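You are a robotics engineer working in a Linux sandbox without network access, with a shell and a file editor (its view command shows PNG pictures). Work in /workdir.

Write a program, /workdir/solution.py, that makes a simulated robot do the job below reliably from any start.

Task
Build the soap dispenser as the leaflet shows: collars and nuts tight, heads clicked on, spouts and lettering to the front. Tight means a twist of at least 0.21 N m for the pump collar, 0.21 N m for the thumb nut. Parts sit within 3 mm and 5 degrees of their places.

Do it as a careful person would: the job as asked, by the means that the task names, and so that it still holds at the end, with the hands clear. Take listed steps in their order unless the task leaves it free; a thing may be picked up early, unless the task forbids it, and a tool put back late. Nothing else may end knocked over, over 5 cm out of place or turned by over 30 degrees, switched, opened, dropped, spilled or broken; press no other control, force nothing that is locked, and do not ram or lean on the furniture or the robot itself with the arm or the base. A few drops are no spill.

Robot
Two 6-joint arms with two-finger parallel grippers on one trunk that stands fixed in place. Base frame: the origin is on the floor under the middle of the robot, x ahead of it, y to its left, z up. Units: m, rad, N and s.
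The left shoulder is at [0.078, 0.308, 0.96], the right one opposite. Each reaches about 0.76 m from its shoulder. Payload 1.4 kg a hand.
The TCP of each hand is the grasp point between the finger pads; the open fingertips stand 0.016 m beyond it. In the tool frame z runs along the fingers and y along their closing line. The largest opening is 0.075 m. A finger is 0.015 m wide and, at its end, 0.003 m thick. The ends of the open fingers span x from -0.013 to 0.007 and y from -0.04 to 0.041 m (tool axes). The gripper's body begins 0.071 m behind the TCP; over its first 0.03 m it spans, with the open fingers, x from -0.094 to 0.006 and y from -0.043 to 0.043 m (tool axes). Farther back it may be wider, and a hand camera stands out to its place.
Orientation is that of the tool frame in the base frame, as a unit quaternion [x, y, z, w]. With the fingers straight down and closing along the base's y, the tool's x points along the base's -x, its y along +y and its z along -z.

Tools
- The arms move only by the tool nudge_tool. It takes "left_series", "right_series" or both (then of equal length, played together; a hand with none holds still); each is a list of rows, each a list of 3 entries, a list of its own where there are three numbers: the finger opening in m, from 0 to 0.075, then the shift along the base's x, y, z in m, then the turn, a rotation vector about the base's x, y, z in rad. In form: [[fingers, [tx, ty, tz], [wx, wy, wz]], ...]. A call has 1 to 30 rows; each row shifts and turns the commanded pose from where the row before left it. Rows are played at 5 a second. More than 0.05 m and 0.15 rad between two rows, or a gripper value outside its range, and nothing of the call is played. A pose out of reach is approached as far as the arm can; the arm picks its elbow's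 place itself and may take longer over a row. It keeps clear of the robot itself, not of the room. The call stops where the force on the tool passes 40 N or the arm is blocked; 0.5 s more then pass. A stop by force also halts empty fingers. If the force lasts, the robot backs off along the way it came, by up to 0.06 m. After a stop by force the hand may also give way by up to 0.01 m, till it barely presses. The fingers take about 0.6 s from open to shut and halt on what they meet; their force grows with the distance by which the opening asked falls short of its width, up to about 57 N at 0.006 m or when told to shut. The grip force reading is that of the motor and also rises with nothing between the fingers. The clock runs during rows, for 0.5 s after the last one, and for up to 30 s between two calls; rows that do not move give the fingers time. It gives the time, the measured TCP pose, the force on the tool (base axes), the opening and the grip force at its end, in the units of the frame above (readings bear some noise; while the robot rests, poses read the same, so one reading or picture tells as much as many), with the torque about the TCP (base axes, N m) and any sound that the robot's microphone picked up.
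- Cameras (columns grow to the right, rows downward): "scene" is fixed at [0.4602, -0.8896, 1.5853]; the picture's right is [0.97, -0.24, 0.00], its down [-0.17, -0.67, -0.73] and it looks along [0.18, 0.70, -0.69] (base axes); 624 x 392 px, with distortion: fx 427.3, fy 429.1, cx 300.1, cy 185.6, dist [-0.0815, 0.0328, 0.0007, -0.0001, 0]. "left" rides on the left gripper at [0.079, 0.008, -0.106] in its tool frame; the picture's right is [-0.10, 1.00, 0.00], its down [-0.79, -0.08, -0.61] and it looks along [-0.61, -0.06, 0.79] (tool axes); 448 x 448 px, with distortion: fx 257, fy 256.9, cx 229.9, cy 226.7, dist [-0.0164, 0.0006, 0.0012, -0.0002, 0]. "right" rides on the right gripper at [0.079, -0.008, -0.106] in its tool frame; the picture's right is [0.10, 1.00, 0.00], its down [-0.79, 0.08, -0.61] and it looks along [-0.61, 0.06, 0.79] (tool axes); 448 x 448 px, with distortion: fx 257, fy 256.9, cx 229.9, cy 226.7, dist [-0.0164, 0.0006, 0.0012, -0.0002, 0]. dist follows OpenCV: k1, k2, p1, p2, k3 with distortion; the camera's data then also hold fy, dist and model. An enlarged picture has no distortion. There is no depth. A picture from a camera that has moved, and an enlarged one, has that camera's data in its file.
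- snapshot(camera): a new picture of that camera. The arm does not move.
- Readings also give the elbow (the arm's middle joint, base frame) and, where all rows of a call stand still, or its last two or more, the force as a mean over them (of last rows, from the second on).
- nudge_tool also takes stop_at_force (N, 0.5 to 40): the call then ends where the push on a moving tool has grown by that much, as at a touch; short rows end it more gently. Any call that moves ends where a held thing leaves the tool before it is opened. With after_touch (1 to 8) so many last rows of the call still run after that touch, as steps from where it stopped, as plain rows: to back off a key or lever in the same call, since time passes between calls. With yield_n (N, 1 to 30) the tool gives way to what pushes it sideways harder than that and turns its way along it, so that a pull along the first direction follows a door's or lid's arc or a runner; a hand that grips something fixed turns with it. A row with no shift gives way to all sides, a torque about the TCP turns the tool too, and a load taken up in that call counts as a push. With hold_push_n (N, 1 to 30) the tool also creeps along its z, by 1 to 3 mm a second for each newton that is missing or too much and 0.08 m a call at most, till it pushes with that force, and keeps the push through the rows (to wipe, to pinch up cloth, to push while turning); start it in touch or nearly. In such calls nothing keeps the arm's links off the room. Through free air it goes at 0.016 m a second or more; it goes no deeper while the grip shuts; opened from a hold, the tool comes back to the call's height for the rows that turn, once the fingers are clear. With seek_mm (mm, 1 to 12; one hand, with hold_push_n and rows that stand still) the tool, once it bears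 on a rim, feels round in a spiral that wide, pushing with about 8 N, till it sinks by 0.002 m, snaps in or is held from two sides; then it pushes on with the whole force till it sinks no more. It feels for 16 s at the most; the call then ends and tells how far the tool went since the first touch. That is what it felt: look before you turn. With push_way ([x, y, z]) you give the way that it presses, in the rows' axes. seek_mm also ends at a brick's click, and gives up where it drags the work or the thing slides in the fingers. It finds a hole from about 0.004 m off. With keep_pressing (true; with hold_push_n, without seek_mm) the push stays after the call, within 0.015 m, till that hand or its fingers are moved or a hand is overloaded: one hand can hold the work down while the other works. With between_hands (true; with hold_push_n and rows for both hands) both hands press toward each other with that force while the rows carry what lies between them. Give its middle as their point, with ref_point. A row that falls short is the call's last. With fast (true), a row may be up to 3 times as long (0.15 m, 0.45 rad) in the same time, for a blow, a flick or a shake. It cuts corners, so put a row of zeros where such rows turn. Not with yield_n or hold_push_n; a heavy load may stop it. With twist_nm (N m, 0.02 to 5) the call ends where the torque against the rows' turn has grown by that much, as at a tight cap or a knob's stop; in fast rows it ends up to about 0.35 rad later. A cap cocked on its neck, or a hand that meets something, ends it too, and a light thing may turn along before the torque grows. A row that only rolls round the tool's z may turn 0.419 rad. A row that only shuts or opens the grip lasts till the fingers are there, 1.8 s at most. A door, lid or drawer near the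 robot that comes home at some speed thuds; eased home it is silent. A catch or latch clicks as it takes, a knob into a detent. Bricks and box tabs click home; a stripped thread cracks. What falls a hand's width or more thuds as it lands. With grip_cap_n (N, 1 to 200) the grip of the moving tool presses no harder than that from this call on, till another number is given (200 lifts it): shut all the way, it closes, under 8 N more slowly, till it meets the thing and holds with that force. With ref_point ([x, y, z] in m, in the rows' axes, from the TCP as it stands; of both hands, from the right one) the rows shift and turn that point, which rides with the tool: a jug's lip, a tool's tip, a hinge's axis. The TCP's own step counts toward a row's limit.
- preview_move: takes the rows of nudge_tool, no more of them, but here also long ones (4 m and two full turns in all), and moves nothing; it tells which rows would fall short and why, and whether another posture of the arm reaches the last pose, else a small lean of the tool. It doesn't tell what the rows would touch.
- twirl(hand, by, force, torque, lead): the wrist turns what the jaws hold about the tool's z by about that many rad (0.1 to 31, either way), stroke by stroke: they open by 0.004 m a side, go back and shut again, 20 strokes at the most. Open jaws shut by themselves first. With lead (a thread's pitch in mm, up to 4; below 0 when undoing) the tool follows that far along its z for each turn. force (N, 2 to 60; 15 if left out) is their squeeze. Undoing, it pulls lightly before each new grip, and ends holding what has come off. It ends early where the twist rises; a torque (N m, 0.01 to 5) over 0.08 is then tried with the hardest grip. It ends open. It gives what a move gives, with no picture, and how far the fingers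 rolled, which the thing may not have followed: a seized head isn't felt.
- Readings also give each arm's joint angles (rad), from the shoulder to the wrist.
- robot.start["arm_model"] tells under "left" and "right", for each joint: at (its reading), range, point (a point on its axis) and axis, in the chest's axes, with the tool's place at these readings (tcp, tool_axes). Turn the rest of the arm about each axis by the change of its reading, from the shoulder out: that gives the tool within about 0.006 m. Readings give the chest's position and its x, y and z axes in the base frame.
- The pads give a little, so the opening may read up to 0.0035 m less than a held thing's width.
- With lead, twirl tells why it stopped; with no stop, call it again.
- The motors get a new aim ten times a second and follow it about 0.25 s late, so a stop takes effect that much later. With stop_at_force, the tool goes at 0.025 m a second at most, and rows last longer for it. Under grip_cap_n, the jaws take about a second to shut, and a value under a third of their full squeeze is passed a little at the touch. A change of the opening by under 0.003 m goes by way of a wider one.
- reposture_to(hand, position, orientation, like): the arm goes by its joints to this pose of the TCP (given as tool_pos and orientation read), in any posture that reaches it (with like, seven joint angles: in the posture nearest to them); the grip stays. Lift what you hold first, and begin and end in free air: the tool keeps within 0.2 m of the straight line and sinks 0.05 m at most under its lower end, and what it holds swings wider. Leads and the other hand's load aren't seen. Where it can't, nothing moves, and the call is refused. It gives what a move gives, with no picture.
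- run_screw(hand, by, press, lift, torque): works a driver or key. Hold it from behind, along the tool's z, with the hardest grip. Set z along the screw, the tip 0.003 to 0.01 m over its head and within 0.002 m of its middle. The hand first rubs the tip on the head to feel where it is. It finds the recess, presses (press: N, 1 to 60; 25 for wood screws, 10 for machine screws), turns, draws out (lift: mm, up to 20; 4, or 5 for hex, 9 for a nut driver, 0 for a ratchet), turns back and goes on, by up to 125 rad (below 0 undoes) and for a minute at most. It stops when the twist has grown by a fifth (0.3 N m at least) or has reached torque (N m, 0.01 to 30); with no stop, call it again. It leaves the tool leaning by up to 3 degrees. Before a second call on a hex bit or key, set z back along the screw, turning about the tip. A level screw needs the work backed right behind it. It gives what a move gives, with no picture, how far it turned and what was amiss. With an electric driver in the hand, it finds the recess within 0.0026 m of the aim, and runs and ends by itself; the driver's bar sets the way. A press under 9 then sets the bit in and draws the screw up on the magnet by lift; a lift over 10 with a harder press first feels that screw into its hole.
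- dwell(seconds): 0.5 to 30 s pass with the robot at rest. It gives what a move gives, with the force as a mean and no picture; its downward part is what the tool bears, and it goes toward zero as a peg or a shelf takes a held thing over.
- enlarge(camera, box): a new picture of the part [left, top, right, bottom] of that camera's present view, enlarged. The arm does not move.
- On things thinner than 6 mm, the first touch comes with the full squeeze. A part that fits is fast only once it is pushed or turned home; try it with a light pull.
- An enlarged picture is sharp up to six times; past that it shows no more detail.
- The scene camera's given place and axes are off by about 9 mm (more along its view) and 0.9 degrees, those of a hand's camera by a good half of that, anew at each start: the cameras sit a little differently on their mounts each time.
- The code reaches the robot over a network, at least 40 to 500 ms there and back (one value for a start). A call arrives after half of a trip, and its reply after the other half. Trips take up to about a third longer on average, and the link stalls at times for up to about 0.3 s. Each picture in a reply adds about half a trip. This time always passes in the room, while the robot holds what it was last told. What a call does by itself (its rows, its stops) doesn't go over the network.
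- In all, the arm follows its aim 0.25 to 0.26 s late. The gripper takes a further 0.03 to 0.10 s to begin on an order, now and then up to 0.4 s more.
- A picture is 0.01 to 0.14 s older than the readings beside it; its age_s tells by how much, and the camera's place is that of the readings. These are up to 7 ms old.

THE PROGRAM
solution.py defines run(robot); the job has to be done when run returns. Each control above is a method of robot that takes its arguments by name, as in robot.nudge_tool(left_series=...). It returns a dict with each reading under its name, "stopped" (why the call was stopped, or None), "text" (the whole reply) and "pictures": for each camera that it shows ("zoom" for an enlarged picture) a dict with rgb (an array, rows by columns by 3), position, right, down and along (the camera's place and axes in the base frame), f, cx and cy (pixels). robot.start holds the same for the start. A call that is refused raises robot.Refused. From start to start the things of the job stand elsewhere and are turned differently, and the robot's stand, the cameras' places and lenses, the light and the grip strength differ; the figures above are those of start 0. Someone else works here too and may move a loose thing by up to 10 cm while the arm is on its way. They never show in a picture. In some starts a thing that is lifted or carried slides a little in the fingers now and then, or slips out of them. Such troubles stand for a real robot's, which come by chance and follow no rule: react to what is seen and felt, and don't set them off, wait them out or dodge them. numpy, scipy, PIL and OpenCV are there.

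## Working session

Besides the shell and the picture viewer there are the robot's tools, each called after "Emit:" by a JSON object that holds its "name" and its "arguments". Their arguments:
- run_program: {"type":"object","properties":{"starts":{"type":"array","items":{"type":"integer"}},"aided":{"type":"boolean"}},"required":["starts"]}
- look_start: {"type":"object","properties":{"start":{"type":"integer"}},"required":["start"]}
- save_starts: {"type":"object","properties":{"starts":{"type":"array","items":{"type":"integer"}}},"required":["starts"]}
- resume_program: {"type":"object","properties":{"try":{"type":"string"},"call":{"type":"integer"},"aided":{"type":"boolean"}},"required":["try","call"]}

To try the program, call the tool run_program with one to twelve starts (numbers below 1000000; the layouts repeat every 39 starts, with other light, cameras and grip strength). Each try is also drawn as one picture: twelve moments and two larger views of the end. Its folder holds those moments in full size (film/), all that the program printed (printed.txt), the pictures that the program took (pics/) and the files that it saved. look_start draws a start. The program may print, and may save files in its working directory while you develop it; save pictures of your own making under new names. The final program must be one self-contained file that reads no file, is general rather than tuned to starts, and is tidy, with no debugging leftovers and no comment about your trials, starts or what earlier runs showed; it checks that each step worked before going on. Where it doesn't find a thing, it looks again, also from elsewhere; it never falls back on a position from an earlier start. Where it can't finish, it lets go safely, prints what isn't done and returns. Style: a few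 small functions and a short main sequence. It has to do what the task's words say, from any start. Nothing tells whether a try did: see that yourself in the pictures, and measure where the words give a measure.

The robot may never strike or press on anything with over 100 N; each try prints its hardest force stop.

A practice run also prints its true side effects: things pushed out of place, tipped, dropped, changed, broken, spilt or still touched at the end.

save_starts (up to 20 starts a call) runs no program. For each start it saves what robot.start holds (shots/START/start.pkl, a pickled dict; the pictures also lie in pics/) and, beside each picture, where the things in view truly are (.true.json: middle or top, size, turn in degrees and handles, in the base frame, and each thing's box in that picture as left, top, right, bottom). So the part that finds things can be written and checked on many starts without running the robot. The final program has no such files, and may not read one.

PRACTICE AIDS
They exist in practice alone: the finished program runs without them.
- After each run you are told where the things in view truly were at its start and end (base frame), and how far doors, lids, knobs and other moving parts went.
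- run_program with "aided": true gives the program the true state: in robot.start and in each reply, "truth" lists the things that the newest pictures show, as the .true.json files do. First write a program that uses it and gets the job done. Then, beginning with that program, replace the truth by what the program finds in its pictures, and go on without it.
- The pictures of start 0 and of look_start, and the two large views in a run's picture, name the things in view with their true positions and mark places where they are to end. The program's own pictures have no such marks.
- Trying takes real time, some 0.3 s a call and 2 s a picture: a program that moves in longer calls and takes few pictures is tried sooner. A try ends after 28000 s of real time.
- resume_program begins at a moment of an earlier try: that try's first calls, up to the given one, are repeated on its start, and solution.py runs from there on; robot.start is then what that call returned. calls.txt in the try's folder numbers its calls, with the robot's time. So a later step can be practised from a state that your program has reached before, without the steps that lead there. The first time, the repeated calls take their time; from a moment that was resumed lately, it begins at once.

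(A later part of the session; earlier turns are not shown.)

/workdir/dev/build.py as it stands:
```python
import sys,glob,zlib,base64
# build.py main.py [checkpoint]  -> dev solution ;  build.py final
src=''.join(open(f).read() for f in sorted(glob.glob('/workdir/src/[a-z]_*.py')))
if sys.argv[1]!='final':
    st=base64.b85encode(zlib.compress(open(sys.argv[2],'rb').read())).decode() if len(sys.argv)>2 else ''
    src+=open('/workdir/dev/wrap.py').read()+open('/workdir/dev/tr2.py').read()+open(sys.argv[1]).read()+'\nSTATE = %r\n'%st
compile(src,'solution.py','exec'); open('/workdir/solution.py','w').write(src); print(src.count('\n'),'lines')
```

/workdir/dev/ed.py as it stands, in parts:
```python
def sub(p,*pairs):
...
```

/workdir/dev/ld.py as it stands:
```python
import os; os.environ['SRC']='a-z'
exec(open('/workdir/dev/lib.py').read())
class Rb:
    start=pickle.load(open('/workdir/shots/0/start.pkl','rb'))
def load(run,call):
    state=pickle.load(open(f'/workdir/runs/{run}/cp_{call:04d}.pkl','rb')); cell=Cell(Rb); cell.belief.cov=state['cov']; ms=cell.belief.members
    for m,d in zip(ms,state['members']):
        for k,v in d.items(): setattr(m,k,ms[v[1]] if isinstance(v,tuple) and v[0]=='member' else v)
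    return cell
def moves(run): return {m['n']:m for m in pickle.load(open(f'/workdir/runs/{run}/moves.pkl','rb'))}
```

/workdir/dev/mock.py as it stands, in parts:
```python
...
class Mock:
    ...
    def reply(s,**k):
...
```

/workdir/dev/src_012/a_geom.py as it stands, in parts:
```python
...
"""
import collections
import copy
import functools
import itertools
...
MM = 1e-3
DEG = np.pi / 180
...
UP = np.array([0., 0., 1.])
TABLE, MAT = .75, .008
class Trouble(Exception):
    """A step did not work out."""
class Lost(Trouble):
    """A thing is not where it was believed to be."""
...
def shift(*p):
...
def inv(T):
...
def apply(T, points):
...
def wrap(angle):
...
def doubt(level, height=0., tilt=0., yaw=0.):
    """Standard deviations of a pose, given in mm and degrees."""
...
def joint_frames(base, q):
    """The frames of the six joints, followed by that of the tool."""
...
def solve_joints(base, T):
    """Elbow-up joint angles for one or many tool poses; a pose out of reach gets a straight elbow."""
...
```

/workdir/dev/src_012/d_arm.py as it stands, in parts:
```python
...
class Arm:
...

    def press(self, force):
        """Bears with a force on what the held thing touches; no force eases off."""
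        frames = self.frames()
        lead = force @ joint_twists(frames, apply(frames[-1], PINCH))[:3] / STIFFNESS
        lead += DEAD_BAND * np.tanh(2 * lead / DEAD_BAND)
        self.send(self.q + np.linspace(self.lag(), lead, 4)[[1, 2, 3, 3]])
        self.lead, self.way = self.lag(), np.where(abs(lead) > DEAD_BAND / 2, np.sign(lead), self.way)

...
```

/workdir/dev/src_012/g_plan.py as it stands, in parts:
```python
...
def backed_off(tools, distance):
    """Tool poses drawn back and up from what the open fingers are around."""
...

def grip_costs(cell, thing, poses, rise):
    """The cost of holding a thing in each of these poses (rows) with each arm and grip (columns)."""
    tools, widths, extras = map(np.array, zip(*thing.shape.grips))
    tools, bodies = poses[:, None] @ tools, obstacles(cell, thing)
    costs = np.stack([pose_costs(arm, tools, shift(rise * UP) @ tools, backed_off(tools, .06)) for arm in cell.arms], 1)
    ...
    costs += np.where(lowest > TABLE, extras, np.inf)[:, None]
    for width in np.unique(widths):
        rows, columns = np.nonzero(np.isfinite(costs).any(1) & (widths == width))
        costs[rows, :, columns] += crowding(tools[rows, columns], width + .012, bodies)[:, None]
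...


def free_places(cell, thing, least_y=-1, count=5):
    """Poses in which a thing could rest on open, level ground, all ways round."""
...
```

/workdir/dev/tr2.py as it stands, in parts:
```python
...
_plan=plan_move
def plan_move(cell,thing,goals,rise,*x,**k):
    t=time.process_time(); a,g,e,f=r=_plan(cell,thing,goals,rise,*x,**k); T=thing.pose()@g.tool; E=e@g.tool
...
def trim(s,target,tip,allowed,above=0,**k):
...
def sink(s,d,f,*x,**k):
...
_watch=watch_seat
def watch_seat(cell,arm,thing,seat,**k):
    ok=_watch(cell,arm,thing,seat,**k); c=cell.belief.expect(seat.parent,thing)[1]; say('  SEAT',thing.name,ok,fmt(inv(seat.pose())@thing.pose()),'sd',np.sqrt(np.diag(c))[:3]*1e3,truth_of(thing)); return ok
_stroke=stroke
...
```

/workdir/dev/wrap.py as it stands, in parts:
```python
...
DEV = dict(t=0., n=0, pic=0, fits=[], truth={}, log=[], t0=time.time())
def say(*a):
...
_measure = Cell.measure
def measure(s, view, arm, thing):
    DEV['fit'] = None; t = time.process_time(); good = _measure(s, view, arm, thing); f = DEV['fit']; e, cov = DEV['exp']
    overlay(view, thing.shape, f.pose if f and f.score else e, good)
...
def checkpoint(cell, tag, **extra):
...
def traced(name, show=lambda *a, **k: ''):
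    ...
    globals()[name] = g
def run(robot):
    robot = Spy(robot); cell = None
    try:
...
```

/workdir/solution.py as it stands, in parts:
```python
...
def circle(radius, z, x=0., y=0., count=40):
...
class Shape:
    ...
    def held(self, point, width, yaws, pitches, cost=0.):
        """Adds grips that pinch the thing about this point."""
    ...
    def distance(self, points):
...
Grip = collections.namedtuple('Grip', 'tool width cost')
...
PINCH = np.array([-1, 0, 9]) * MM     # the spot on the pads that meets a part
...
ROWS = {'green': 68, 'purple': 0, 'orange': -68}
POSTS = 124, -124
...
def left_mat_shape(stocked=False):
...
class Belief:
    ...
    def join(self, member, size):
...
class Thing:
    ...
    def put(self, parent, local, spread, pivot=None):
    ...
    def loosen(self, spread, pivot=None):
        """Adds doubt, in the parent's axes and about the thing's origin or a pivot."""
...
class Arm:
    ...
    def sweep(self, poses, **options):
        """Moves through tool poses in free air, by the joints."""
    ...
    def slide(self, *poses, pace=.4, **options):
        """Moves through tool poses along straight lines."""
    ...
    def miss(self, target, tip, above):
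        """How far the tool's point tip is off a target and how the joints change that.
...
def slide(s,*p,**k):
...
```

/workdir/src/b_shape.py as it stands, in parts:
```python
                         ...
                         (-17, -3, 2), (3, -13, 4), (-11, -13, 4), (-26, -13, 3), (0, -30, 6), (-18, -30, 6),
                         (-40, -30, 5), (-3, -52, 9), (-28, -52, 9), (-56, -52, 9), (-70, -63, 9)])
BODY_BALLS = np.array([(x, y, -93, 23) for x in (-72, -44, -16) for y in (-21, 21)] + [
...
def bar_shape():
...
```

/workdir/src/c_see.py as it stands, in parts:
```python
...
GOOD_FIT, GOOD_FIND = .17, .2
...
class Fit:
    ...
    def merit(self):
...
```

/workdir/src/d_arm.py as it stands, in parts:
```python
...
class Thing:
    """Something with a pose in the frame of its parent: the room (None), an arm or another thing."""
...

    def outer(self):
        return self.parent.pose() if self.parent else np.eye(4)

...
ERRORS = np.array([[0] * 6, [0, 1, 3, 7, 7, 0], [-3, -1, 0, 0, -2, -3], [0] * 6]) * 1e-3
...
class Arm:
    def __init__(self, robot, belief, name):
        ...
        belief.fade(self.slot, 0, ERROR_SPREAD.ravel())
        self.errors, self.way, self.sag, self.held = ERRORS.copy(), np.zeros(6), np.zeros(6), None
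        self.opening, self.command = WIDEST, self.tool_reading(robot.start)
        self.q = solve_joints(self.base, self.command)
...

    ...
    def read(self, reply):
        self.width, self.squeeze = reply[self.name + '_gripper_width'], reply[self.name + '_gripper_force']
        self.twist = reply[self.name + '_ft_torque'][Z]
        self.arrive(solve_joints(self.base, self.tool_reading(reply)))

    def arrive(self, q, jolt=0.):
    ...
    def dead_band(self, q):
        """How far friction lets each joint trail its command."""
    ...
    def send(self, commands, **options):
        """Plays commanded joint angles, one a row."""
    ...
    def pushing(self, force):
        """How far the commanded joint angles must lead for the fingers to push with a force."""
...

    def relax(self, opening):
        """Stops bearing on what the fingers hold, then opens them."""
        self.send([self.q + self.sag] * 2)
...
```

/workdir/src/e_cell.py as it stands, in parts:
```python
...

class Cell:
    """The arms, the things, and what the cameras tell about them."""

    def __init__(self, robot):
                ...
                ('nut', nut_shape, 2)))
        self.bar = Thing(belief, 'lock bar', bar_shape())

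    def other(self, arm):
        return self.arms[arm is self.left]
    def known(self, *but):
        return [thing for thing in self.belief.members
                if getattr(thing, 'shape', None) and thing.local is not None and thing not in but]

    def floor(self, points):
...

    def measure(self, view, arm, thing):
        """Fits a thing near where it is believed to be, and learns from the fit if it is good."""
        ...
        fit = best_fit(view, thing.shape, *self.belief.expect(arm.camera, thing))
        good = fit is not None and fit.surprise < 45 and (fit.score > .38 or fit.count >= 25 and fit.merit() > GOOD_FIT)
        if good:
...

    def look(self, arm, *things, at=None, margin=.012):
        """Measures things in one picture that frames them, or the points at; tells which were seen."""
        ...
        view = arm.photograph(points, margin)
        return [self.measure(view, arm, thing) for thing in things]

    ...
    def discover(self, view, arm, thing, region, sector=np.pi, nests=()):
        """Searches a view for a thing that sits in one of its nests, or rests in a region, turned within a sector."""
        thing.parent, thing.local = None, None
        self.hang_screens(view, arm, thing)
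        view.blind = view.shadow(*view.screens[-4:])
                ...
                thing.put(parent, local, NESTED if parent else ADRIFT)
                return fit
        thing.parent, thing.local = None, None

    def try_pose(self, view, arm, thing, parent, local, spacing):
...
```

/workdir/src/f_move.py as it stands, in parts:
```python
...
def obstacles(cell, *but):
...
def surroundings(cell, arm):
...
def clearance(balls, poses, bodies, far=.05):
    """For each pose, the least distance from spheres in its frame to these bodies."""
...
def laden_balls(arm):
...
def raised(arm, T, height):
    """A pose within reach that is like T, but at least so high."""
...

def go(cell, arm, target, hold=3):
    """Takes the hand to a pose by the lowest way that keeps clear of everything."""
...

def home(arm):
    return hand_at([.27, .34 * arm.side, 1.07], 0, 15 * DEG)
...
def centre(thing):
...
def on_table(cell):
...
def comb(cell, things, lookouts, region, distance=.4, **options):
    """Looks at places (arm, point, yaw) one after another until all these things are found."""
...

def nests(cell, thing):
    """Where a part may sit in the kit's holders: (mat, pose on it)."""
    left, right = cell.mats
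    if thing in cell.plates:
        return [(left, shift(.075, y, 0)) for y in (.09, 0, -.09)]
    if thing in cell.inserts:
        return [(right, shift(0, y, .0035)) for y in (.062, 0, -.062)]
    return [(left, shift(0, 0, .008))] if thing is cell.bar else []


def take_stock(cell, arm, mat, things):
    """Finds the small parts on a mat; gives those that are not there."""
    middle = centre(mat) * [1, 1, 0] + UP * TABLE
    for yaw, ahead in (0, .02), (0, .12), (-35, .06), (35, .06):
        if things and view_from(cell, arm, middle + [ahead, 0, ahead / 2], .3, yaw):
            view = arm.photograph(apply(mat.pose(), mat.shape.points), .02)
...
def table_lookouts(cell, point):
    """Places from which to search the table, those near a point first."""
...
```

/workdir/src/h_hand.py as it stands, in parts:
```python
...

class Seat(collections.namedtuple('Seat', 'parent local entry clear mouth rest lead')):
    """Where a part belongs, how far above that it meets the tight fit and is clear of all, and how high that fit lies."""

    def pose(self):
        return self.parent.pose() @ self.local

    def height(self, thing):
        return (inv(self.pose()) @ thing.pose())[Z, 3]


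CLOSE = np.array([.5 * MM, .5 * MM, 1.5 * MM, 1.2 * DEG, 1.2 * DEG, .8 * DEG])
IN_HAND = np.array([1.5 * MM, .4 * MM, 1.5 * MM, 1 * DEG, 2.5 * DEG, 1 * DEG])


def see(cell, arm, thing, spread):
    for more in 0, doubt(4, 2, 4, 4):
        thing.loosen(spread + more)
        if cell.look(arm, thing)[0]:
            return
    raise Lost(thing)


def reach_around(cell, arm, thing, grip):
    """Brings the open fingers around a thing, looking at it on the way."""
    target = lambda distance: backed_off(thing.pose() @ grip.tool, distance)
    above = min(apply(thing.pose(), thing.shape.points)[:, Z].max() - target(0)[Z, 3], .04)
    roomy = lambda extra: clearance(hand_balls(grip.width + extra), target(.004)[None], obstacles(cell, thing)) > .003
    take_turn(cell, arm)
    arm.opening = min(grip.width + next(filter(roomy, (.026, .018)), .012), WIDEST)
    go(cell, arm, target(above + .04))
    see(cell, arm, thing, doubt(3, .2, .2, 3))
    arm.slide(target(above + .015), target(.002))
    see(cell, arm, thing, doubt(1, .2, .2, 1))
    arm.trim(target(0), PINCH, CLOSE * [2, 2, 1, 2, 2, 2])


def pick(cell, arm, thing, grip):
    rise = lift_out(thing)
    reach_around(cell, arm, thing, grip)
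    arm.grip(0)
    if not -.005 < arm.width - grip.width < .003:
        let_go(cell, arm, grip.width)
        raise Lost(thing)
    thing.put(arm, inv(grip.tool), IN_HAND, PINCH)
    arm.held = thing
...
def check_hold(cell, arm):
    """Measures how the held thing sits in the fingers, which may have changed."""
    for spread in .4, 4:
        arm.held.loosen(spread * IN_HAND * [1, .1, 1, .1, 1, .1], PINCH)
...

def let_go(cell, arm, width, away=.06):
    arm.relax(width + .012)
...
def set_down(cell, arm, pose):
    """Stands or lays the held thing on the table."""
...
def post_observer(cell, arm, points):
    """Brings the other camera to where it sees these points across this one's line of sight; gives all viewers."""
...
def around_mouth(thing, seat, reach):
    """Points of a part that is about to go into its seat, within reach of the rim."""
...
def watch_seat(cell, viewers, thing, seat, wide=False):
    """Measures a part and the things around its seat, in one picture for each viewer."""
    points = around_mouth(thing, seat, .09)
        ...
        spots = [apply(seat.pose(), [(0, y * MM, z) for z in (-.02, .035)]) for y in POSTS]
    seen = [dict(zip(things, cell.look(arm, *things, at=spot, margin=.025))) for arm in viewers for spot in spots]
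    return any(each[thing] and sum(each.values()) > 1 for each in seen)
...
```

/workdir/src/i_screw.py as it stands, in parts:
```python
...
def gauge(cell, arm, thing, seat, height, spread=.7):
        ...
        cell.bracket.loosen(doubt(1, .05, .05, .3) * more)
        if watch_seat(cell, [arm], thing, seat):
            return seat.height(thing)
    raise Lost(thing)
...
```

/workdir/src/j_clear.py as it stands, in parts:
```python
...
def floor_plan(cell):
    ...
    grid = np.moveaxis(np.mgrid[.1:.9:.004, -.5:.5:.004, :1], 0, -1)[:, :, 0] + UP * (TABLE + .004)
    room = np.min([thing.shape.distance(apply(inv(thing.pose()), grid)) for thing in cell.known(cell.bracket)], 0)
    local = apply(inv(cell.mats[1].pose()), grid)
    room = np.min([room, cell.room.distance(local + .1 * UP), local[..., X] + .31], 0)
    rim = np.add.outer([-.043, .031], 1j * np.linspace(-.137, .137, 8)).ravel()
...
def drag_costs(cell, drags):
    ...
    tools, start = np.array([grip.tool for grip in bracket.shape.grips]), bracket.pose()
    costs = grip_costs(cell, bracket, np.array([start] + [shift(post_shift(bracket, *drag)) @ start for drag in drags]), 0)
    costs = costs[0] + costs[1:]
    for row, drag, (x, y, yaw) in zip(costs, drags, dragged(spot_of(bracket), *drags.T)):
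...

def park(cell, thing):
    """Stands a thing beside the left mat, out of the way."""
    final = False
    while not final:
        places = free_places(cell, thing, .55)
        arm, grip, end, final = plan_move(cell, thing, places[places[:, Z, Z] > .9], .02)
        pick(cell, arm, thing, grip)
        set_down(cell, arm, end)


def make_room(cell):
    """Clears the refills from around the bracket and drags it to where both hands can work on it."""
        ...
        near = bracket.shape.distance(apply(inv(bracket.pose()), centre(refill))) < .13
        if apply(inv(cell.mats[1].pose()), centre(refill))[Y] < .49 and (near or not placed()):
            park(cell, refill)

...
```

```bash
cd /workdir
cat > dev/e1.py <<'E'
exec(open('/workdir/dev/ed.py').read())
sub('b_shape.py',
"""(-40, -30, 5), (-3, -52, 9), (-28, -52, 9), (-56, -52, 9), (-70, -63, 9)])""",
"""(-40, -30, 5), (-52, -40, 7), *((x, -54, 10) for x in (-3, -24, -45, -65)), (-82, -60, 10)])""")
sub('d_arm.py',
"""        self.errors, self.way, self.sag, self.held = ERRORS.copy(), np.zeros(6), np.zeros(6), None
""","""        self.errors, self.way, self.sag, self.held, self.snapped = ERRORS.copy(), np.zeros(6), np.zeros(6), None, False
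""",
"""        self.twist = reply[self.name + '_ft_torque'][Z]
""","""        self.twist = reply[self.name + '_ft_torque'][Z]
        self.snapped |= 'snap' in reply['text']
""",
"""    def outer(self):
""","""    def forget(self):
        self.parent, self.local = None, None

    def placed(self):
        return self.local is not None and (not isinstance(self.parent, Thing) or self.parent.placed())

    def outer(self):
""",
"""    def relax(self, opening):
""","""    def press(self, force):
        lead = self.sag + self.pushing(-force * UP)
        lead[1] += self.dead_band(self.q)[1]
        self.send([self.q + lead] * 2)

    def relax(self, opening):
""")
sub('e_cell.py',
"""        return [thing for thing in self.belief.members
                if getattr(thing, 'shape', None) and thing.local is not None and thing not in but]
""","""        return [thing for thing in self.things if thing.placed() and thing not in but]
""",
"""        self.bar = Thing(belief, 'lock bar', bar_shape())
""","""        self.bar = Thing(belief, 'lock bar', bar_shape())
        self.things = [member for member in belief.members if getattr(member, 'shape', None)]
""",
"def measure(self, view, arm, thing):","def measure(self, view, arm, thing, least=GOOD_FIT):",
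"fit.merit() > GOOD_FIT)","fit.merit() > least)",
"def look(self, arm, *things, at=None, margin=.012):","def look(self, arm, *things, at=None, margin=.012, least=GOOD_FIT):",
"self.measure(view, arm, thing) for thing in things]","self.measure(view, arm, thing, least) for thing in things]",
"""        thing.parent, thing.local = None, None
        self.hang""","""        thing.forget()
        self.hang""",
"""                return fit
        thing.parent, thing.local = None, None
""","""                return fit
        thing.forget()
""")
sub('f_move.py',"    thing.parent, thing.local = None, None\n","    thing.forget()\n")
E
python3 dev/e1.py; python3 - <<'E'
import pickle
s=pickle.load(open('/workdir/shots/0/start.pkl','rb')); print(s.keys()); print(repr(s['text'])[:300])
E
grep -h "> " runs/0[12]*/log.txt | sed -E 's/^ *[0-9.]+ c[0-9]+ +//; s/[0-9.-]+/#/g' | sort | uniq -c | sort -rn | grep -v -E "trim|plan" | head -20 | cut -c1-220
```

```text
dict_keys(['stopped', 'text', 'time', 'left_tool_pos', 'left_orientation', 'left_force', 'left_ft_torque', 'left_gripper_width', 'left_gripper_force', 'left_joint angles', 'left_elbow', 'right_tool_pos', 'right_orientation', 'right_force', 'right_ft_torque', 'right_gripper_width', 'right_gripper_force', 'right_joint angles', 'right_elbow', 'chest position', 'chest axes', 'pictures', 'arm_model'])
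'time: 0.0\nleft_tool_pos: [0.2867, 0.4231, 0.9973]\nleft_orientation: [-0.007, 1.0, 0.003, -0.01]\nleft_force: [0.7, 0.3, -0.3]\nleft_ft_torque: [-0.02, 0.0, 0.0]\nleft_gripper_width: 0.0747\nleft_gripper_force: 0.0\nleft_joint angles: [-0.421, 0.113, 0.0, 1.642, 1.403, 1.585, -0.407]\nleft_elbow: 
    274 grip # #> # #N
    168 > left joints allow a turn about the tool's z of: [#, #]
    146 settle False # (# # # | # # #) #> (# # # | # # #)
    137 > right joints allow a turn about the tool's z of: [#, #]
     42 settle True # (# # # | # # #) #> (# # # | # # #)
      2 > stops so far: #, the hardest at # N
      2 > right hand out of reach, approached as far as the arm can: row # (row #: joint # at its end (# is at the shoulder); short by # m and # rad)
      2 > left hand out of reach, approached as far as the arm can: row # (row #: the arm would meet the other arm; short by # m and # rad)
      2     comb(cell, [mat], lookouts, lambda places: places[:, Y] * arm#side > #, #, sector=# * DEG)
      1 > stopped in row # (left hand): the force on the tool passed its limit at # N (the readings are from after the stop); the commanded pose is now the measured one
      1 > right hand out of reach, approached as far as the arm can: row # (row #: the arm would meet the robot's body; short by # m and # rad)
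      1 > left hand out of reach, approached as far as the arm can: row # (row #: the arm would meet the robot's body; short by # m and # rad)
      1 > heard: snap
```

```bash
cd /workdir; cat > dev/e2.py <<'E'
exec(open('/workdir/dev/ed.py').read())
sub('a_geom.py',"import collections\n","import collections\nimport contextlib\n")
sub('e_cell.py',
"""        self.things = [member for member in belief.members if getattr(member, 'shape', None)]
""","""        self.things = [member for member in belief.members if getattr(member, 'shape', None)]
        self.seats, self.missing = seats(self), {}
""",
"""class Cell:
""",'''class Seat(collections.namedtuple('Seat', 'parent local entry clear mouth rest lead')):
    """Where a part belongs.

    Above that place it meets the tight fit at entry, is free of all at clear and meets its thread, whose pitch is
    lead, at rest; mouth is the height of the tight fit's rim.
    """

    def pose(self):
        return self.parent.pose() @ self.local

    def height(self, thing):
        return (inv(self.pose()) @ thing.pose())[Z, 3]

    def holds(self, thing):
        return thing.parent is self.parent and self.height(thing) < .0025 + (self.entry if self.lead else 0)


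def seats(cell):
    """Every part with its seat, in the leaflet's order."""
    def on(parent, x, y, z, entry, clear=0, mouth=0, rest=0, lead=0):
        sizes = np.array([entry, clear or entry, mouth or entry, rest, lead]) * MM
        return Seat(parent, shift(x * MM, y * MM, z * MM), *sizes)

    bracket, rows = cell.bracket, sorted(ROWS.values())
    return {**{plate: on(bracket, -34, y, 15, 11) for plate, y in zip(cell.plates[::-1], rows)},
            **{refill: on(bracket, 0, y, 5, 21) for refill, y in zip(cell.refills[::-1], rows)},
            **{insert: on(refill, 0, 0, 11.5, 35.5, 112.5, 112.5) for insert, refill in zip(cell.inserts, cell.refills)},
            **{collar: on(refill, 0, 0, 111.5, 15, 39, rest=9.5, lead=3) for collar, refill in zip(cell.collars, cell.refills)},
            cell.bar: on(bracket, 0, 0, 113.8, 22.2, 41),
            **{nut: on(bracket, 0, y, 121.8, 14.2, rest=9, lead=1.25) for nut, y in zip(cell.nuts, POSTS)},
            **{head: on(insert, 0, 0, 130.8, 8.2) for head, insert in zip(cell.heads, cell.inserts)}}


class Cell:
''')
sub('f_move.py',
('def go(cell','def home('),
'''def rate_way(arm, corners, bodies):
    """The length of a way through tool poses, a cost for flying close or low, and how deep it would strike."""
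    joints, balls = [arm.joints(), *solve_joints(arm.base, np.array(corners))], laden_balls(arm)
    poses = np.array([joint_frames(arm.base, q)[-1] for a, b in zip(joints, joints[1:])
                      for q in np.linspace(a, b, int(abs(b - a).max() / .035) + 2)])
    steps = np.diff(poses[:, :3, 3], axis=0)
    along, room = np.r_[0, np.cumsum(np.linalg.norm(steps, axis=1))], clearance(balls, poses, bodies)
    wanted = np.minimum(np.minimum(room[0] + .2 * along, room[-1] + .2 * (along[-1] - along)), .03)
    low = (poses[1:, Z, :3] @ balls[:, :3].T - balls[:, 3]).min(1) + poses[1:, Z, 3] < TABLE + .135
    risk = 60 * max((wanted - room).max() - .002, 0) + 3 * max(np.linalg.norm(steps[low, :2], axis=1).sum() - .05, 0)
    return along[-1], risk, min(room[0], room[-1], 0) - room.min()


def ways_to(arm, target):
    yield [target]
    for height in np.arange(.85, 1.11, .05):
        start, end = (raised(arm, T, height) for T in (arm.pose(), target))
        yield [start, end, target]
        yield [start, home(arm), end, target]


def go(cell, arm, target, hold=3):
    """Takes the hand to a pose by the shortest way that keeps clear of everything."""
    bodies, ways = surroundings(cell, arm), []
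    for corners in ways_to(arm, target):
        length, risk, depth = rate_way(arm, corners, bodies)
        ways.append((length + risk, depth, corners))
        if not risk and (len(corners) < 4 or ways[-1][0] < ways[-2][0] - .3):
            break
    _, depth, corners = min(ways, key=lambda way: way[0])
    if depth > .002:
        raise Trouble(f'the {arm.name} hand has no free way')
    arm.sweep(corners, hold=hold)


''',
('def nests(','def take_stock'),
'''def nests(cell, thing):
    """Where a part may sit in the kit's holders or, once it was lost, in its seat: (parent, pose in it)."""
    (left, right), found = cell.mats, []
    if thing in cell.plates:
        found = [(left, shift(.075, y, 0)) for y in (.09, 0, -.09)]
    if thing in cell.inserts:
        found = [(right, shift(0, y, .0035)) for y in (.062, 0, -.062)]
    if thing is cell.bar:
        found = [(left, shift(0, 0, .008))]
    if thing in cell.missing and (seat := cell.seats.get(thing)) and seat.parent.placed():
        found += [(seat.parent, seat.local @ shift(0, 0, z)) for z in np.arange(0, min(seat.entry, .016), .002)]
    return found


''')
sub('g_plan.py',
('def grip_costs','    tools, bodies ='),
'''def grip_costs(cell, thing, grips, poses, rise):
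    """The cost of holding a thing in each of these poses (rows) with each arm and grip (columns)."""
    tools, widths, extras = map(np.array, zip(*grips))
''',
"""    for width in np.unique(widths):
""","""    costs[:, [arm.held not in (None, thing) for arm in cell.arms]] = np.inf
    for width in np.unique(widths):
""",
('def plan_move',None),
'''def lift_out(cell, thing):
    """How far a thing must rise straight up to come free of what it sits in."""
    if thing.parent is cell.seats[thing].parent:
        return cell.seats[thing].clear + .01
    return .128 if thing.parent and thing in cell.inserts else .022


def first_grips(cell, thing):
    """The grips to choose from, and what it costs to begin with each of them in each hand."""
    if thing.parent not in cell.arms:
        return thing.shape.grips, grip_costs(cell, thing, thing.shape.grips, thing.pose()[None], lift_out(cell, thing))[0]
    grips = [Grip(inv(thing.local), thing.parent.width, 0), *thing.shape.grips]
    return grips, np.where(np.arange(2 * len(grips)) == cell.arms.index(thing.parent) * len(grips), 0, np.inf)


def plan_move(cell, thing, goals, rise):
    """The arm and grip for the first move towards one of the goal poses, where it ends, and whether that is the goal."""
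    grips, start = first_grips(cell, thing)
    ends, onward = goals, grip_costs(cell, thing, grips, goals, rise)
    if (start + onward).min() > 6 and len(stops := free_places(cell, thing)):
        ends, resting = np.r_[goals, stops], grip_costs(cell, thing, grips, stops, .02)
        for _ in range(3):
            onward = np.r_[onward[:len(goals)], resting + 3 + (resting + onward.min(0)).min(1)[:, None]]
    end, option = np.unravel_index((start + onward).argmin(), onward.shape)
    if not np.isfinite(start[option] + onward[end, option]):
        raise Trouble(f'no grip brings the {thing.name} to its place')
    side, index = divmod(option, len(grips))
    return cell.arms[side], grips[index], ends[end], end < len(goals)
''')
sub('h_hand.py',
('class Seat(','CLOSE ='),'',
"""    arm.trim(target(0), PINCH, CLOSE * [2, 2, 1, 2, 2, 2])
""","""    arm.trim(target(0), PINCH, CLOSE * [2, 2, 1, 2, 2, 2])
    if np.linalg.norm(arm.miss(target(0), PINCH, 0)[0][:3]) > .004:
        thing.shape.grips = [other for other in thing.shape.grips if other is not grip]
        raise Trouble(f'the fingers do not get around the {thing.name}')
""",
"    rise = lift_out(thing)\n","    rise = lift_out(cell, thing)\n",
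"""        let_go(cell, arm, grip.width)
        raise Lost(thing)
""","""        raise Lost(thing)
""",
('    for spread in .4, 4:','def let_go'),
'''    for spread, least in (.4, .28), (4, GOOD_FIT):
        arm.held.loosen(spread * IN_HAND * [1, .1, 1, .1, 1, .1], PINCH)
        if arm.width > EMPTY and cell.look(arm, arm.held, least=least)[0]:
            return
    raise Lost(arm.held)


''',
"IN_HAND = np.array([1.5 * MM, .4 * MM, 1.5 * MM, 1 * DEG, 2.5 * DEG, 1 * DEG])\n",
"IN_HAND = np.array([1.5 * MM, .4 * MM, 1.5 * MM, 1 * DEG, 2.5 * DEG, 1 * DEG])\nEMPTY = .0012     # the opening of fingers that have shut on nothing\n",
'''    """Measures a part and the things around its seat, in one picture for each viewer."""''',
'''    """Measures a part and the things around its seat, in one picture for each viewer; gives those seen."""''',
('    seen = [dict(zip(things',None),
'''    return {each for arm in viewers for spot in spots
            for each in itertools.compress(things, cell.look(arm, *things, at=spot, margin=.025))}


def keep_watch(cell, viewers, seat, wide=False):
    """Watches the seat of the last viewer's part, and makes sure of the part or the bracket if one is not seen."""
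    thing = viewers[-1].held
    seen = watch_seat(cell, viewers, thing, seat, wide)
    if thing not in seen:
        check_hold(cell, viewers[-1])
    if not seen - {thing} or wide and cell.bracket not in seen:
        see(cell, viewers[0], cell.bracket, doubt(2, .1, .1, 1))


def over_seat(thing, seat, height, aside=(0, 0)):
    """The tool pose that holds a part so high over its seat."""
    return seat.pose() @ shift(*aside, height) @ inv(thing.local)


def line_up(cell, viewers, seat, aside):
    """Steers the held part by sight until sinking would bring it into its seat."""
    arm, thing = viewers[-1], viewers[-1].held
    allowed = CLOSE * ([1, 1, 1.5, .5, .5, .3] if thing is cell.bar else [1, 1, 1.5, 1, 1, 1])
    arm.slide(over_seat(thing, seat, seat.entry + .008, aside), pace=.2)
    for count in range(6):
        keep_watch(cell, [arm] if count % 3 and thing is not cell.bar else viewers, seat)
        if seat.height(thing) < seat.entry + .0015:
            arm.slide(over_seat(thing, seat, seat.entry + .008, aside), pace=.2)
        tip = apply(thing.local, (seat.mouth - seat.entry) * UP)
        if arm.trim(over_seat(thing, seat, seat.entry, aside), tip, allowed * (1 + count / 5), .004):
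            return


def after_contact(cell, viewers, seat):
    """Measures how high the held part is over its seat, allowing that a touch has shifted it or the bracket."""
    thing = viewers[-1].held
    cell.bracket.loosen(doubt(1.2, .05, .05, .4))
    thing.loosen(IN_HAND * [.5, .1, .5, .1, .5, .1], PINCH)
    keep_watch(cell, viewers, seat)
    return seat.height(thing)


def slip_in(cell, viewers, seat):
    arm, depth = viewers[-1], min(.005, .55 * (seat.entry - seat.rest))
    return (arm.sink(seat.height(arm.held) - seat.entry + depth, 4)
            or after_contact(cell, viewers, seat) < seat.entry - depth / 2)


def snap_on(cell, viewers, seat):
    arm = viewers[-1]
    arm.snapped = False
    arm.sink(seat.height(arm.held), 3)
    for force in np.arange(5, 17, 1.5):
        if not arm.snapped:
            arm.press(force)
    return arm.snapped or after_contact(cell, viewers, seat) < .0015


def enter(cell, arm, seat, ease_in):
    """Lines the held part up and eases it into its seat, trying around that place if it meets the rim."""
    thing = arm.held
    go(cell, arm, over_seat(thing, seat, seat.clear + .018))
    check_hold(cell, arm)
    viewers = post_observer(cell, arm, around_mouth(thing, seat, .018)[::2])
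    keep_watch(cell, viewers, seat, wide=True)
    if seat.clear > seat.entry:
        arm.trim(over_seat(thing, seat, seat.clear + .008), thing.local[:3, 3], 3 * CLOSE)
    for aside in np.r_[np.zeros((2, 3)), circle(1.3 * MM, 0, count=4)][:, :2]:
        line_up(cell, viewers, seat, aside)
        if ease_in(cell, viewers, seat):
            return viewers
    raise Trouble(f'the {thing.name} does not go into its seat')


def push_home(cell, viewers, seat):
    """Sinks the held part as far into its seat as it slides, and lets go of it there."""
    arm, thing = viewers[-1], viewers[-1].held
    for force in 2, 5, 8:
        if seat.height(thing) > seat.rest + .004:
            arm.slide(over_seat(thing, seat, seat.rest), pace=.12)
        arm.sink(seat.height(thing) - seat.rest + .005, force)
        if after_contact(cell, viewers, seat) < seat.rest + .002:
            break
    else:
        raise Trouble(f'the {thing.name} sticks {seat.height(thing) / MM:.0f} mm above its seat')
    thing.put(seat.parent, seat.local @ shift(seat.height(thing) * bool(seat.rest) * UP), doubt(.5, .8, .6, 1))
    let_go(cell, arm, arm.width + .002)
    if thing not in watch_seat(cell, [arm], thing, seat):
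        raise Lost(thing)


def bring(cell, thing, goals, rise):
    """Gets a thing in a grip that suits one of the goal poses, by way of stopovers; gives the arm and that goal."""
    for _ in range(5):
        arm, grip, end, final = plan_move(cell, thing, goals, rise)
        if not arm.held:
            pick(cell, arm, thing, grip)
        if final:
            return arm, end
        set_down(cell, arm, end)
    raise Trouble(f'cannot bring the {thing.name} to its place')
''')
sub('i_screw.py',"        if watch_seat(cell, [arm], thing, seat):\n","        if {thing} < watch_seat(cell, [arm], thing, seat):\n")
sub('j_clear.py',
"    room = np.min([thing.shape.distance(apply(inv(thing.pose()), grid)) for thing in cell.known(cell.bracket)], 0)\n",
"    room = np.min([thing.shape.distance(apply(inv(thing.pose()), grid))\n                   for thing in cell.known(cell.bracket) if not thing.parent], 0)\n",
"""    costs = grip_costs(cell, bracket, np.array([start] + [shift(post_shift(bracket, *drag)) @ start for drag in drags]), 0)
""","""    poses = np.array([start] + [shift(post_shift(bracket, *drag)) @ start for drag in drags])
    costs = grip_costs(cell, bracket, bracket.shape.grips, poses, 0)
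""",
('def park(','def make_room'),
'''def park(cell, thing):
    """Puts a thing beside the left mat, out of the way and upright if it can stand."""
    places = free_places(cell, thing, .55 if thing in cell.refills else -1)
    if not len(places):
        raise Trouble(f'there is no room to put the {thing.name} aside')
    set_down(cell, *bring(cell, thing, places[places[:, Z, Z] > places[:, Z, Z].max() - .1], .02))


''',
"""        if apply(inv(cell.mats[1].pose()), centre(refill))[Y] < .49 and (near or not placed()):
""","""        in_the_way = apply(inv(cell.mats[1].pose()), centre(refill))[Y] < .49 and (near or not placed())
        if refill.parent in cell.arms or in_the_way and not refill.parent:
""")
E
python3 dev/e2.py
cat > src/z_main.py <<'E'


# ---------------------------------------------------------------- the job

def install(cell, thing):
    seat = cell.seats[thing]
    if not seat.holds(thing):
        arm, goal = bring(cell, thing, seat.pose() @ thing.shape.turns, seat.clear + .018)
        thing.local = thing.local @ inv(goal) @ seat.pose()
        push_home(cell, enter(cell, arm, seat, snap_on if thing in cell.heads else slip_in), seat)
    if not seat.holds(thing):
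        raise Trouble(f'the {thing.name} is not in its seat')
    if seat.lead:
        screw_down(cell, thing, seat)


def withdraw(cell, arm):
    """Takes a hand out of whatever it was doing; it keeps only a part that it carries."""
    arm.send([arm.q + arm.sag] * 2)
    if not arm.held:
        arm.grip(max(arm.opening, arm.width + .012))
    for _ in range(6):
        if clearance(laden_balls(arm), arm.pose()[None], obstacles(cell, arm.held)) > .02:
            break
        arm.slide(shift(.03 * UP) @ arm.pose() if arm.held else backed_off(arm.pose(), .03))


def recover(cell, trouble):
    """Frees the hands after a step went wrong, and finds again what has slipped from them or was moved."""
    lost = [trouble.thing] if isinstance(trouble, Lost) and trouble.thing.parent not in cell.arms else []
    for arm in cell.arms:
        withdraw(cell, arm)
        if arm.held and arm.width < EMPTY:
            lost, arm.held = lost + [arm.held], None
    for thing in lost:
        cell.missing[thing] = centre(thing) * [1, 1, 0] + UP * TABLE
        thing.forget()
    for thing, place in list(cell.missing.items()):
        near = [(arm, place, 0) for arm in sorted(cell.arms, key=lambda arm: np.linalg.norm(place - arm.base))]
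        comb(cell, [thing], near + table_lookouts(cell, place), on_table(cell))
        del cell.missing[thing]
        if thing is cell.bracket:
            make_room(cell)


def persist(cell, step, *things):
    """Does a step, and after trouble recovers and goes on with it from where things then are."""
    trouble = None
    for _ in range(7):
        try:
            if trouble:
                recover(cell, trouble)
            return step(cell, *things)
        except Trouble as problem:
            trouble = problem
    raise trouble


def clear_hands(cell):
    for arm in cell.arms:
        with contextlib.suppress(Trouble):
            withdraw(cell, arm)
            if arm.held and arm.width > EMPTY:
                park(cell, arm.held)
        with contextlib.suppress(Trouble):
            go(cell, arm, home(arm))


def run(robot):
    cell = Cell(robot)
    parts = list(cell.seats)
    try:
        persist(cell, survey)
        persist(cell, make_room)
        while parts:
            persist(cell, install, parts[0])
            del parts[0]
    except Trouble as trouble:
        print(f'Stopped, as {trouble}. Not done:', ', '.join(part.name for part in parts))
    clear_hands(cell)
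E
cat > dev/m7.py <<'E'
for n in ('recover','withdraw','park','make_room'): traced(n)
_drag=drag
def drag(cell,*a):
    want=dragged(spot_of(cell.bracket),*a); say('DRAG',np.array(a)*[1e3,1/DEG,1e3]); _drag(cell,*a); say('DRAGGED',spot_of(cell.bracket)*[1e3,1e3,1/DEG],'wanted',want*[1e3,1e3,1/DEG])
_persist=persist
def persist(cell,step,*things):
    tag=things[0].name if things else step.__name__.replace('g','make_room') if step.__name__=='g' else step.__name__
    if tag in DEV['done']: return
    def logged(*a):
        try: return step(*a)
        except Trouble as e: say('FAILED',tag,':',e); print('c%d %s: %s'%(DEV['n'],tag,e)); raise
        except Exception as e: say('FAILED',tag,traceback.format_exc()); print('c%d %s: EXC %r'%(DEV['n'],tag,e)); raise Trouble(repr(e))
    _persist(cell,logged,*things); DEV['done'].append(tag); checkpoint(cell,tag,done=list(DEV['done']))
def dev_main(cell,state):
    global Cell
    DEV['done']=list(state['extra'].get('done',['survey'])) if state else []
    if state: cell.mats[0].shape=left_mat_shape()
    Cell=lambda robot:cell; real_run(None)
E
python3 - <<'E'
exec(open('/workdir/dev/ed.py').read())
sub('/workdir/dev/wrap.py',"def run(robot):","real_run = run\ndef run(robot):",
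"def measure(s, view, arm, thing):","def measure(s, view, arm, thing, *a):","_measure(s, view, arm, thing);","_measure(s, view, arm, thing, *a);")
sub('/workdir/dev/tr2.py',"say('  SEAT',thing.name,ok,","say('  SEAT',thing.name,thing in ok and len(ok)>1,",
"def watch_seat(cell,arm,thing,seat,**k):\n    ok=_watch(cell,arm,thing,seat,**k)","def watch_seat(cell,arm,thing,seat,*x,**k):\n    ok=_watch(cell,arm,thing,seat,*x,**k)")
E
python3 dev/build.py dev/m7.py; cat dev/mock.py | head -70; python3 -m pyflakes solution.py 2>&1 | head
```

```text
2148 lines
"""python3 dev/mock.py LAYOUT [seed]: runs solution.py against a kinematic stand-in (no contacts)."""
import sys,os,json,pickle
lay=int(sys.argv[1]); out='/workdir/dev/mock%d'%lay; os.system(f'rm -rf {out}; mkdir -p {out}'); os.chdir(out)
exec(compile(open('/workdir/solution.py').read(),'solution.py','exec'))
rng=np.random.default_rng(int(sys.argv[2]) if len(sys.argv)>2 else lay)
RGB={'green':(50,130,70),'purple':(120,85,160),'orange':(190,110,25),'gold':(170,150,50),'blue':(70,110,140),'grey':(170,170,170),'black':(18,18,18),None:(30,30,30)}
class Mock:
    class Refused(Exception): pass
    def __init__(s):
        s.start=pickle.load(open(f'/workdir/shots/{lay%20}/start.pkl','rb')); T={}
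        for c in('scene','left','right'):
            for t in json.load(open(f'/workdir/shots/{lay%20}/pics/000_{c}.true.json'))['things']: T[t['name'],tuple(t['centre'])]=t
        g=lambda n:sorted([t for t in T.values() if n in t['name']],key=lambda t:t['centre'][1]); P=lambda t,z:shift(*t['centre'][:2],z)@turn(Z,(t['yaw']+90)*DEG)
        R=P(g('insert')[1],.758); L=P(g('lock')[0],.758); s.things=[['rmat',right_mat_shape(),R],['lmat',left_mat_shape(),L],['bracket',bracket_shape(),P(g('bracket')[0],.75)@shift(.006,0,0)],['bar',bar_shape(),L@shift(0,0,.008)]]
        for k,c in zip((1,0,-1),('orange','green','purple')):
            s.things+=[['plate '+c,plate_shape(c),L@shift(.075,.09*k,0)],['insert',insert_shape(),R@shift(0,.062*k,.004)],['collar',collar_shape(),R@shift(-.067,.07*k,0)],['head',head_shape(),R@shift(-.125,.07*k,0)]]
            if k: s.things.append(['nut',nut_shape(),R@shift(-.2,.035*k,0)])
            t=g({'green':'shampoo','purple':'conditioner','orange':'body wash'}[c]+' refill')[0]; sh=refill_shape(c)
            if t['tilt']>45 or lay>=20 and rng.random()<.6:
                p=P(t,.75 if t['tilt']>45 else t['centre'][2]-.062)@(turn(Z,rng.uniform(0,7)) if lay>=20 else np.eye(4))@sh.rests[2 if t['centre'][2]>.773 else 1]
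            else: p=P(t,t['centre'][2]-.062)
            s.things.append(['refill '+c,sh,p])
        s.t=0; s.A={}
        for n,y in(('left',.3),('right',-.3)):
            a=s.A[n]=type('A',(),{})(); a.base=np.array([.06,y,.96]); a.cmd=shift(s.start[n+'_tool_pos']); a.cmd[:3,:3]=Rotation.from_quat(s.start[n+'_orientation']).as_matrix()
            a.q=solve_joints(a.base,a.cmd); a.off=rng.normal(0,.025,6); a.mount=inv(a.cmd)@camera_pose(s.start['pictures'][n]); a.true=nudged(a.mount,rng.normal(0,1,6)*doubt(4,4,.3,.3)); a.w=.075; a.held=None; a.band=DEAD_BAND*rng.uniform(.85,1.15,6); a.soft=True; a.way=np.zeros(6)
    def tool(s,a): return joint_frames(a.base,a.q+a.off+(ERRORS[1]*gravity_torques(joint_frames(a.base,a.q)))+ERRORS[2]*a.way)[-1]
    def reply(s,**k):
        r=dict(time=s.t,stopped=None,text='',pictures={}); r.update(k)
        for n,a in s.A.items():
            F=joint_frames(a.base,a.q); T=F[-1]; w=-np.linalg.solve(joint_twists(F,T[:3,3]).T,STIFFNESS*(solve_joints(a.base,a.cmd)-a.q))
            r.update({n+'_tool_pos':T[:3,3],n+'_orientation':Rotation.from_matrix(T[:3,:3]).as_quat(),n+'_gripper_width':a.w,n+'_gripper_force':57*bool(a.held),n+'_force':w[:3],n+'_ft_torque':w[3:]})
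        return r
    def nudge_tool(s,left_series=None,right_series=None,**k):
        for n,rows in(('left',left_series),('right',right_series)):
            a=s.A[n]; hit={}
            for w,d,r in rows or ():
                assert 0<=w<=.075 and np.linalg.norm(d)<.0501*(3 if k.get('fast') else 1) and len(rows)<=30
                a.cmd=nudged(a.cmd,np.r_[d,r]); c=solve_joints(a.base,a.cmd); q=np.clip(a.q,c-a.band,c+a.band); q=a.q+(q-a.q)*(.42 if len(rows)==3 else 1); a.way=np.where(q!=a.q,np.sign(q-a.q),a.way); a.q=q; s.t+=.2; T=s.tool(a)
                if a.held and w>a.w: s.drop(a.held[0]); a.held=None
                if a.held: a.held[0][2]=T@a.held[1]; continue
                for th in s.things[2:] if w<a.w else ():
                    p=apply(inv(T)@th[2],np.r_[th[1].cloud,th[1].points]); p=p[(abs(p[:,0]+3)<11)&(p[:,2]<16)&(p[:,2]>-8)&(abs(p[:,1])<a.w/2+.001)] if 0 else p[(abs(p[:,0]+.003)<.011)&(p[:,2]<.016)&(p[:,2]>-.008)&(abs(p[:,1])<a.w/2+.001)]
                    if len(p) and np.ptp(p[:,1])>w:
                        w=np.ptp(p[:,1]); a.held=th,shift(0,-(p[:,1].max()+p[:,1].min())/2,0)@inv(T)@th[2]; th[2]=T@a.held[1]; break
                a.w=w
                for th in s.things:
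                    c=clearance(hand_balls(a.w),T[None],[th[1:]])[0]
                    if c<-.002 and not(a.held and a.held[0] is th): hit[th[0]]=min(hit.get(th[0],0),c)
            if hit: say('MOCK HIT',hit)
        s.t+=.8; return s.reply()
    def dwell(s,seconds): s.t+=seconds; return s.reply()
    def drop(s,th):
        say('MOCK released',th[0],fmt(inv(s.things[2][2])@th[2]),'world',fmt(th[2]))
        low=apply(th[2],th[1].points)[:,2].min()
        if low<.775 and s.things[2][1].distance(apply(inv(s.things[2][2])@th[2],th[1].middle()[None]*[1,1,0]))[0]>.003 or th[0]=='bracket':
            rest=max((r@u for r in th[1].rests for u in th[1].turns),key=lambda r:r[2,:3]@th[2][2,:3]); c=apply(th[2],th[1].middle()); on=any(m[1].distance(apply(inv(m[2]),np.r_[c[:2],.755][None]))[0]<0 for m in s.things[:2])
            T=turn(Z,heading(th[2]@inv(rest)))@rest; T[:2,3]+=(c-apply(T,th[1].middle()))[:2]; T[2,3]+=.75+.008*on; th[2]=T
    def enlarge(s,camera,box):
        a=s.A[camera]; L=s.start['pictures'][camera]; k=448/(box[2]-box[0]); f=L['f']*k; c=(np.array([L['cx'],L['cy']])-box[:2])*k; C=inv(s.tool(a)@a.true); im=np.zeros((896,896,3),np.uint8); im[:]=(110,90,65); items=[]
        px=lambda P:np.round(((P[:,:2]/np.maximum(P[:,2:],.01)*f+c)*2+.5)*16).clip(-1e6,1e6).astype(np.int32)
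        allt=[th[1:] for th in s.things]+[(hand_shape(round(b.w/MM)),s.tool(b)) for b in s.A.values()]; v=View(dict(f=f,cx=c[0],cy=c[1],rgb=im[:448,:448]))
        for i,(sh,T) in enumerate(allt):
            for j,(ids,_,_) in enumerate(sh.solids):
                P=apply(C@T,sh.points[ids])
                if P[:,2].min()>.01: items.append((9 if i<2 and j==0 else 8 if i==2 and j==0 else np.linalg.norm(P.mean(0)),P,np.array(RGB[sh.colour])*(1-.09*(j%3))))
        for _,P,col in sorted(items,key=lambda e:-e[0]): cv2.fillConvexPoly(im,cv2.convexHull(px(P)),col.tolist(),8,4)
        v.screens=[(sh,C@T,0) for sh,T in allt]
        for sh,T in allt[:-2]:
            o=Outline(v,sh,C@T,1.)
python3.13: No module named pyflakes
```

```bash
cd /workdir; sed -i 's/a.band=DEAD_BAND\*/a.band=np.array([7.5,14,14,15,14,13.5])*1e-3*/' dev/mock.py; sed -n 70,90p dev/mock.py; (timeout 500 python3 dev/mock.py 10 > dev/mock10.out 2>&1 &) ; timeout 500 python3 dev/mock.py 4 | tail -20; cat dev/mock10.out | tail; grep -E "CHECKPOINT|FAILED|HIT" dev/mock10/log.txt dev/mock4/log.txt | cut -c1-150
```

```text
            o=Outline(v,sh,C@T,1.)
            if len(o.points):
                u=px(apply(C@T,o.points))//16; u=u[((u>0)&(u<894)).all(1)]; keep=np.zeros((896,896),np.uint8); keep[u[:,1],u[:,0]]=1; sh.tmp=keep
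                # a one-sided shade inside the creases
                cre=np.isin(o.pairs[:,0],sh.creases[:,0]); U,N,_=o.project(C@T)
                for d in(.25,.75,1.25,1.75,2.25,2.75,3.25):
                    u=np.round((U[cre]-N[cre]*d)*2+.5).astype(int).clip(0,895); im[u[:,1],u[:,0]]=np.array(RGB[sh.colour])*(.62+.1*d)+(25-7*d)*(sh.colour=='black')
        im=np.clip(cv2.resize(im,(448,448),interpolation=cv2.INTER_AREA)+rng.normal(0,1.5,(448,448,3)),0,255).astype(np.uint8); R=joint_frames(a.base,a.q)[-1]@a.mount; s.t+=.5
        return s.reply(pictures={'zoom':dict(rgb=im,f=f,cx=c[0],cy=c[1],position=R[:3,3],right=R[:3,0],down=R[:3,1],along=R[:3,2])},truth=[dict(name=t[0],centre=apply(t[2],t[1].middle()),tilt=0) for t in s.things])
mock=Mock(); run(mock)
c118 make_room: lost sight of the bracket
Stopped, as lost sight of the bracket. Not done: orange plate, purple plate, green plate, orange refill, purple refill, green refill, insert 1, insert 2, insert 3, collar 1, collar 2, collar 3, lock bar, nut 1, nut 2, head 1, head 2, head 3
t 433 calls 268 real 253
c99 orange plate: EXC KeyError('yaw')
c108 orange plate: EXC KeyError('yaw')
c117 orange plate: EXC KeyError('yaw')
c126 orange plate: EXC KeyError('yaw')
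c135 orange plate: EXC KeyError('yaw')
c144 orange plate: EXC KeyError('yaw')
c153 orange plate: EXC KeyError('yaw')
Stopped, as KeyError('yaw'). Not done: orange plate, purple plate, green plate, orange refill, purple refill, green refill, insert 1, insert 2, insert 3, collar 1, collar 2, collar 3, lock bar, nut 1, nut 2, head 1, head 2, head 3
t 239 calls 159 real 135
dev/mock10/log.txt: 133.4 c85 CHECKPOINT survey
dev/mock10/log.txt: 133.4 c85 CHECKPOINT make_room
dev/mock10/log.txt: 159.4 c99 FAILED orange plate Traceback (most recent call last):
dev/mock10/log.txt: 169.9 c108 FAILED orange plate Traceback (most recent call last):
dev/mock10/log.txt: 180.4 c117 FAILED orange plate Traceback (most recent call last):
dev/mock10/log.txt: 191.5 c126 FAILED orange plate Traceback (most recent call last):
dev/mock10/log.txt: 202.0 c135 FAILED orange plate Traceback (most recent call last):
dev/mock10/log.txt: 213.3 c144 FAILED orange plate Traceback (most recent call last):
dev/mock10/log.txt: 224.6 c153 FAILED orange plate Traceback (most recent call last):
dev/mock10/log.txt: 238.8 c159 CHECKPOINT end
dev/mock4/log.txt: 135.3 c83 CHECKPOINT survey
dev/mock4/log.txt: 197.2 c118 FAILED make_room : lost sight of the bracket
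dev/mock4/log.txt: 433.2 c268 CHECKPOINT end
```

```bash
cd /workdir; sed -i 's/t\[1\].middle()),tilt=0)/t[1].middle()),tilt=0,yaw=0)/' dev/mock.py; sed -n '/c106/,/c150/p' dev/mock4/log.txt | cut -c1-170 | head -60; tail -5 dev/mock4/log.txt | cut -c1-150
```

```text
 424.0 c262 withdraw left 
 426.2 c264   grip 50.0 -> 50.0 0N
 429.4 c265 withdraw right 
 431.6 c267   grip 75.0 -> 75.0 0N
 433.2 c268 CHECKPOINT end
```

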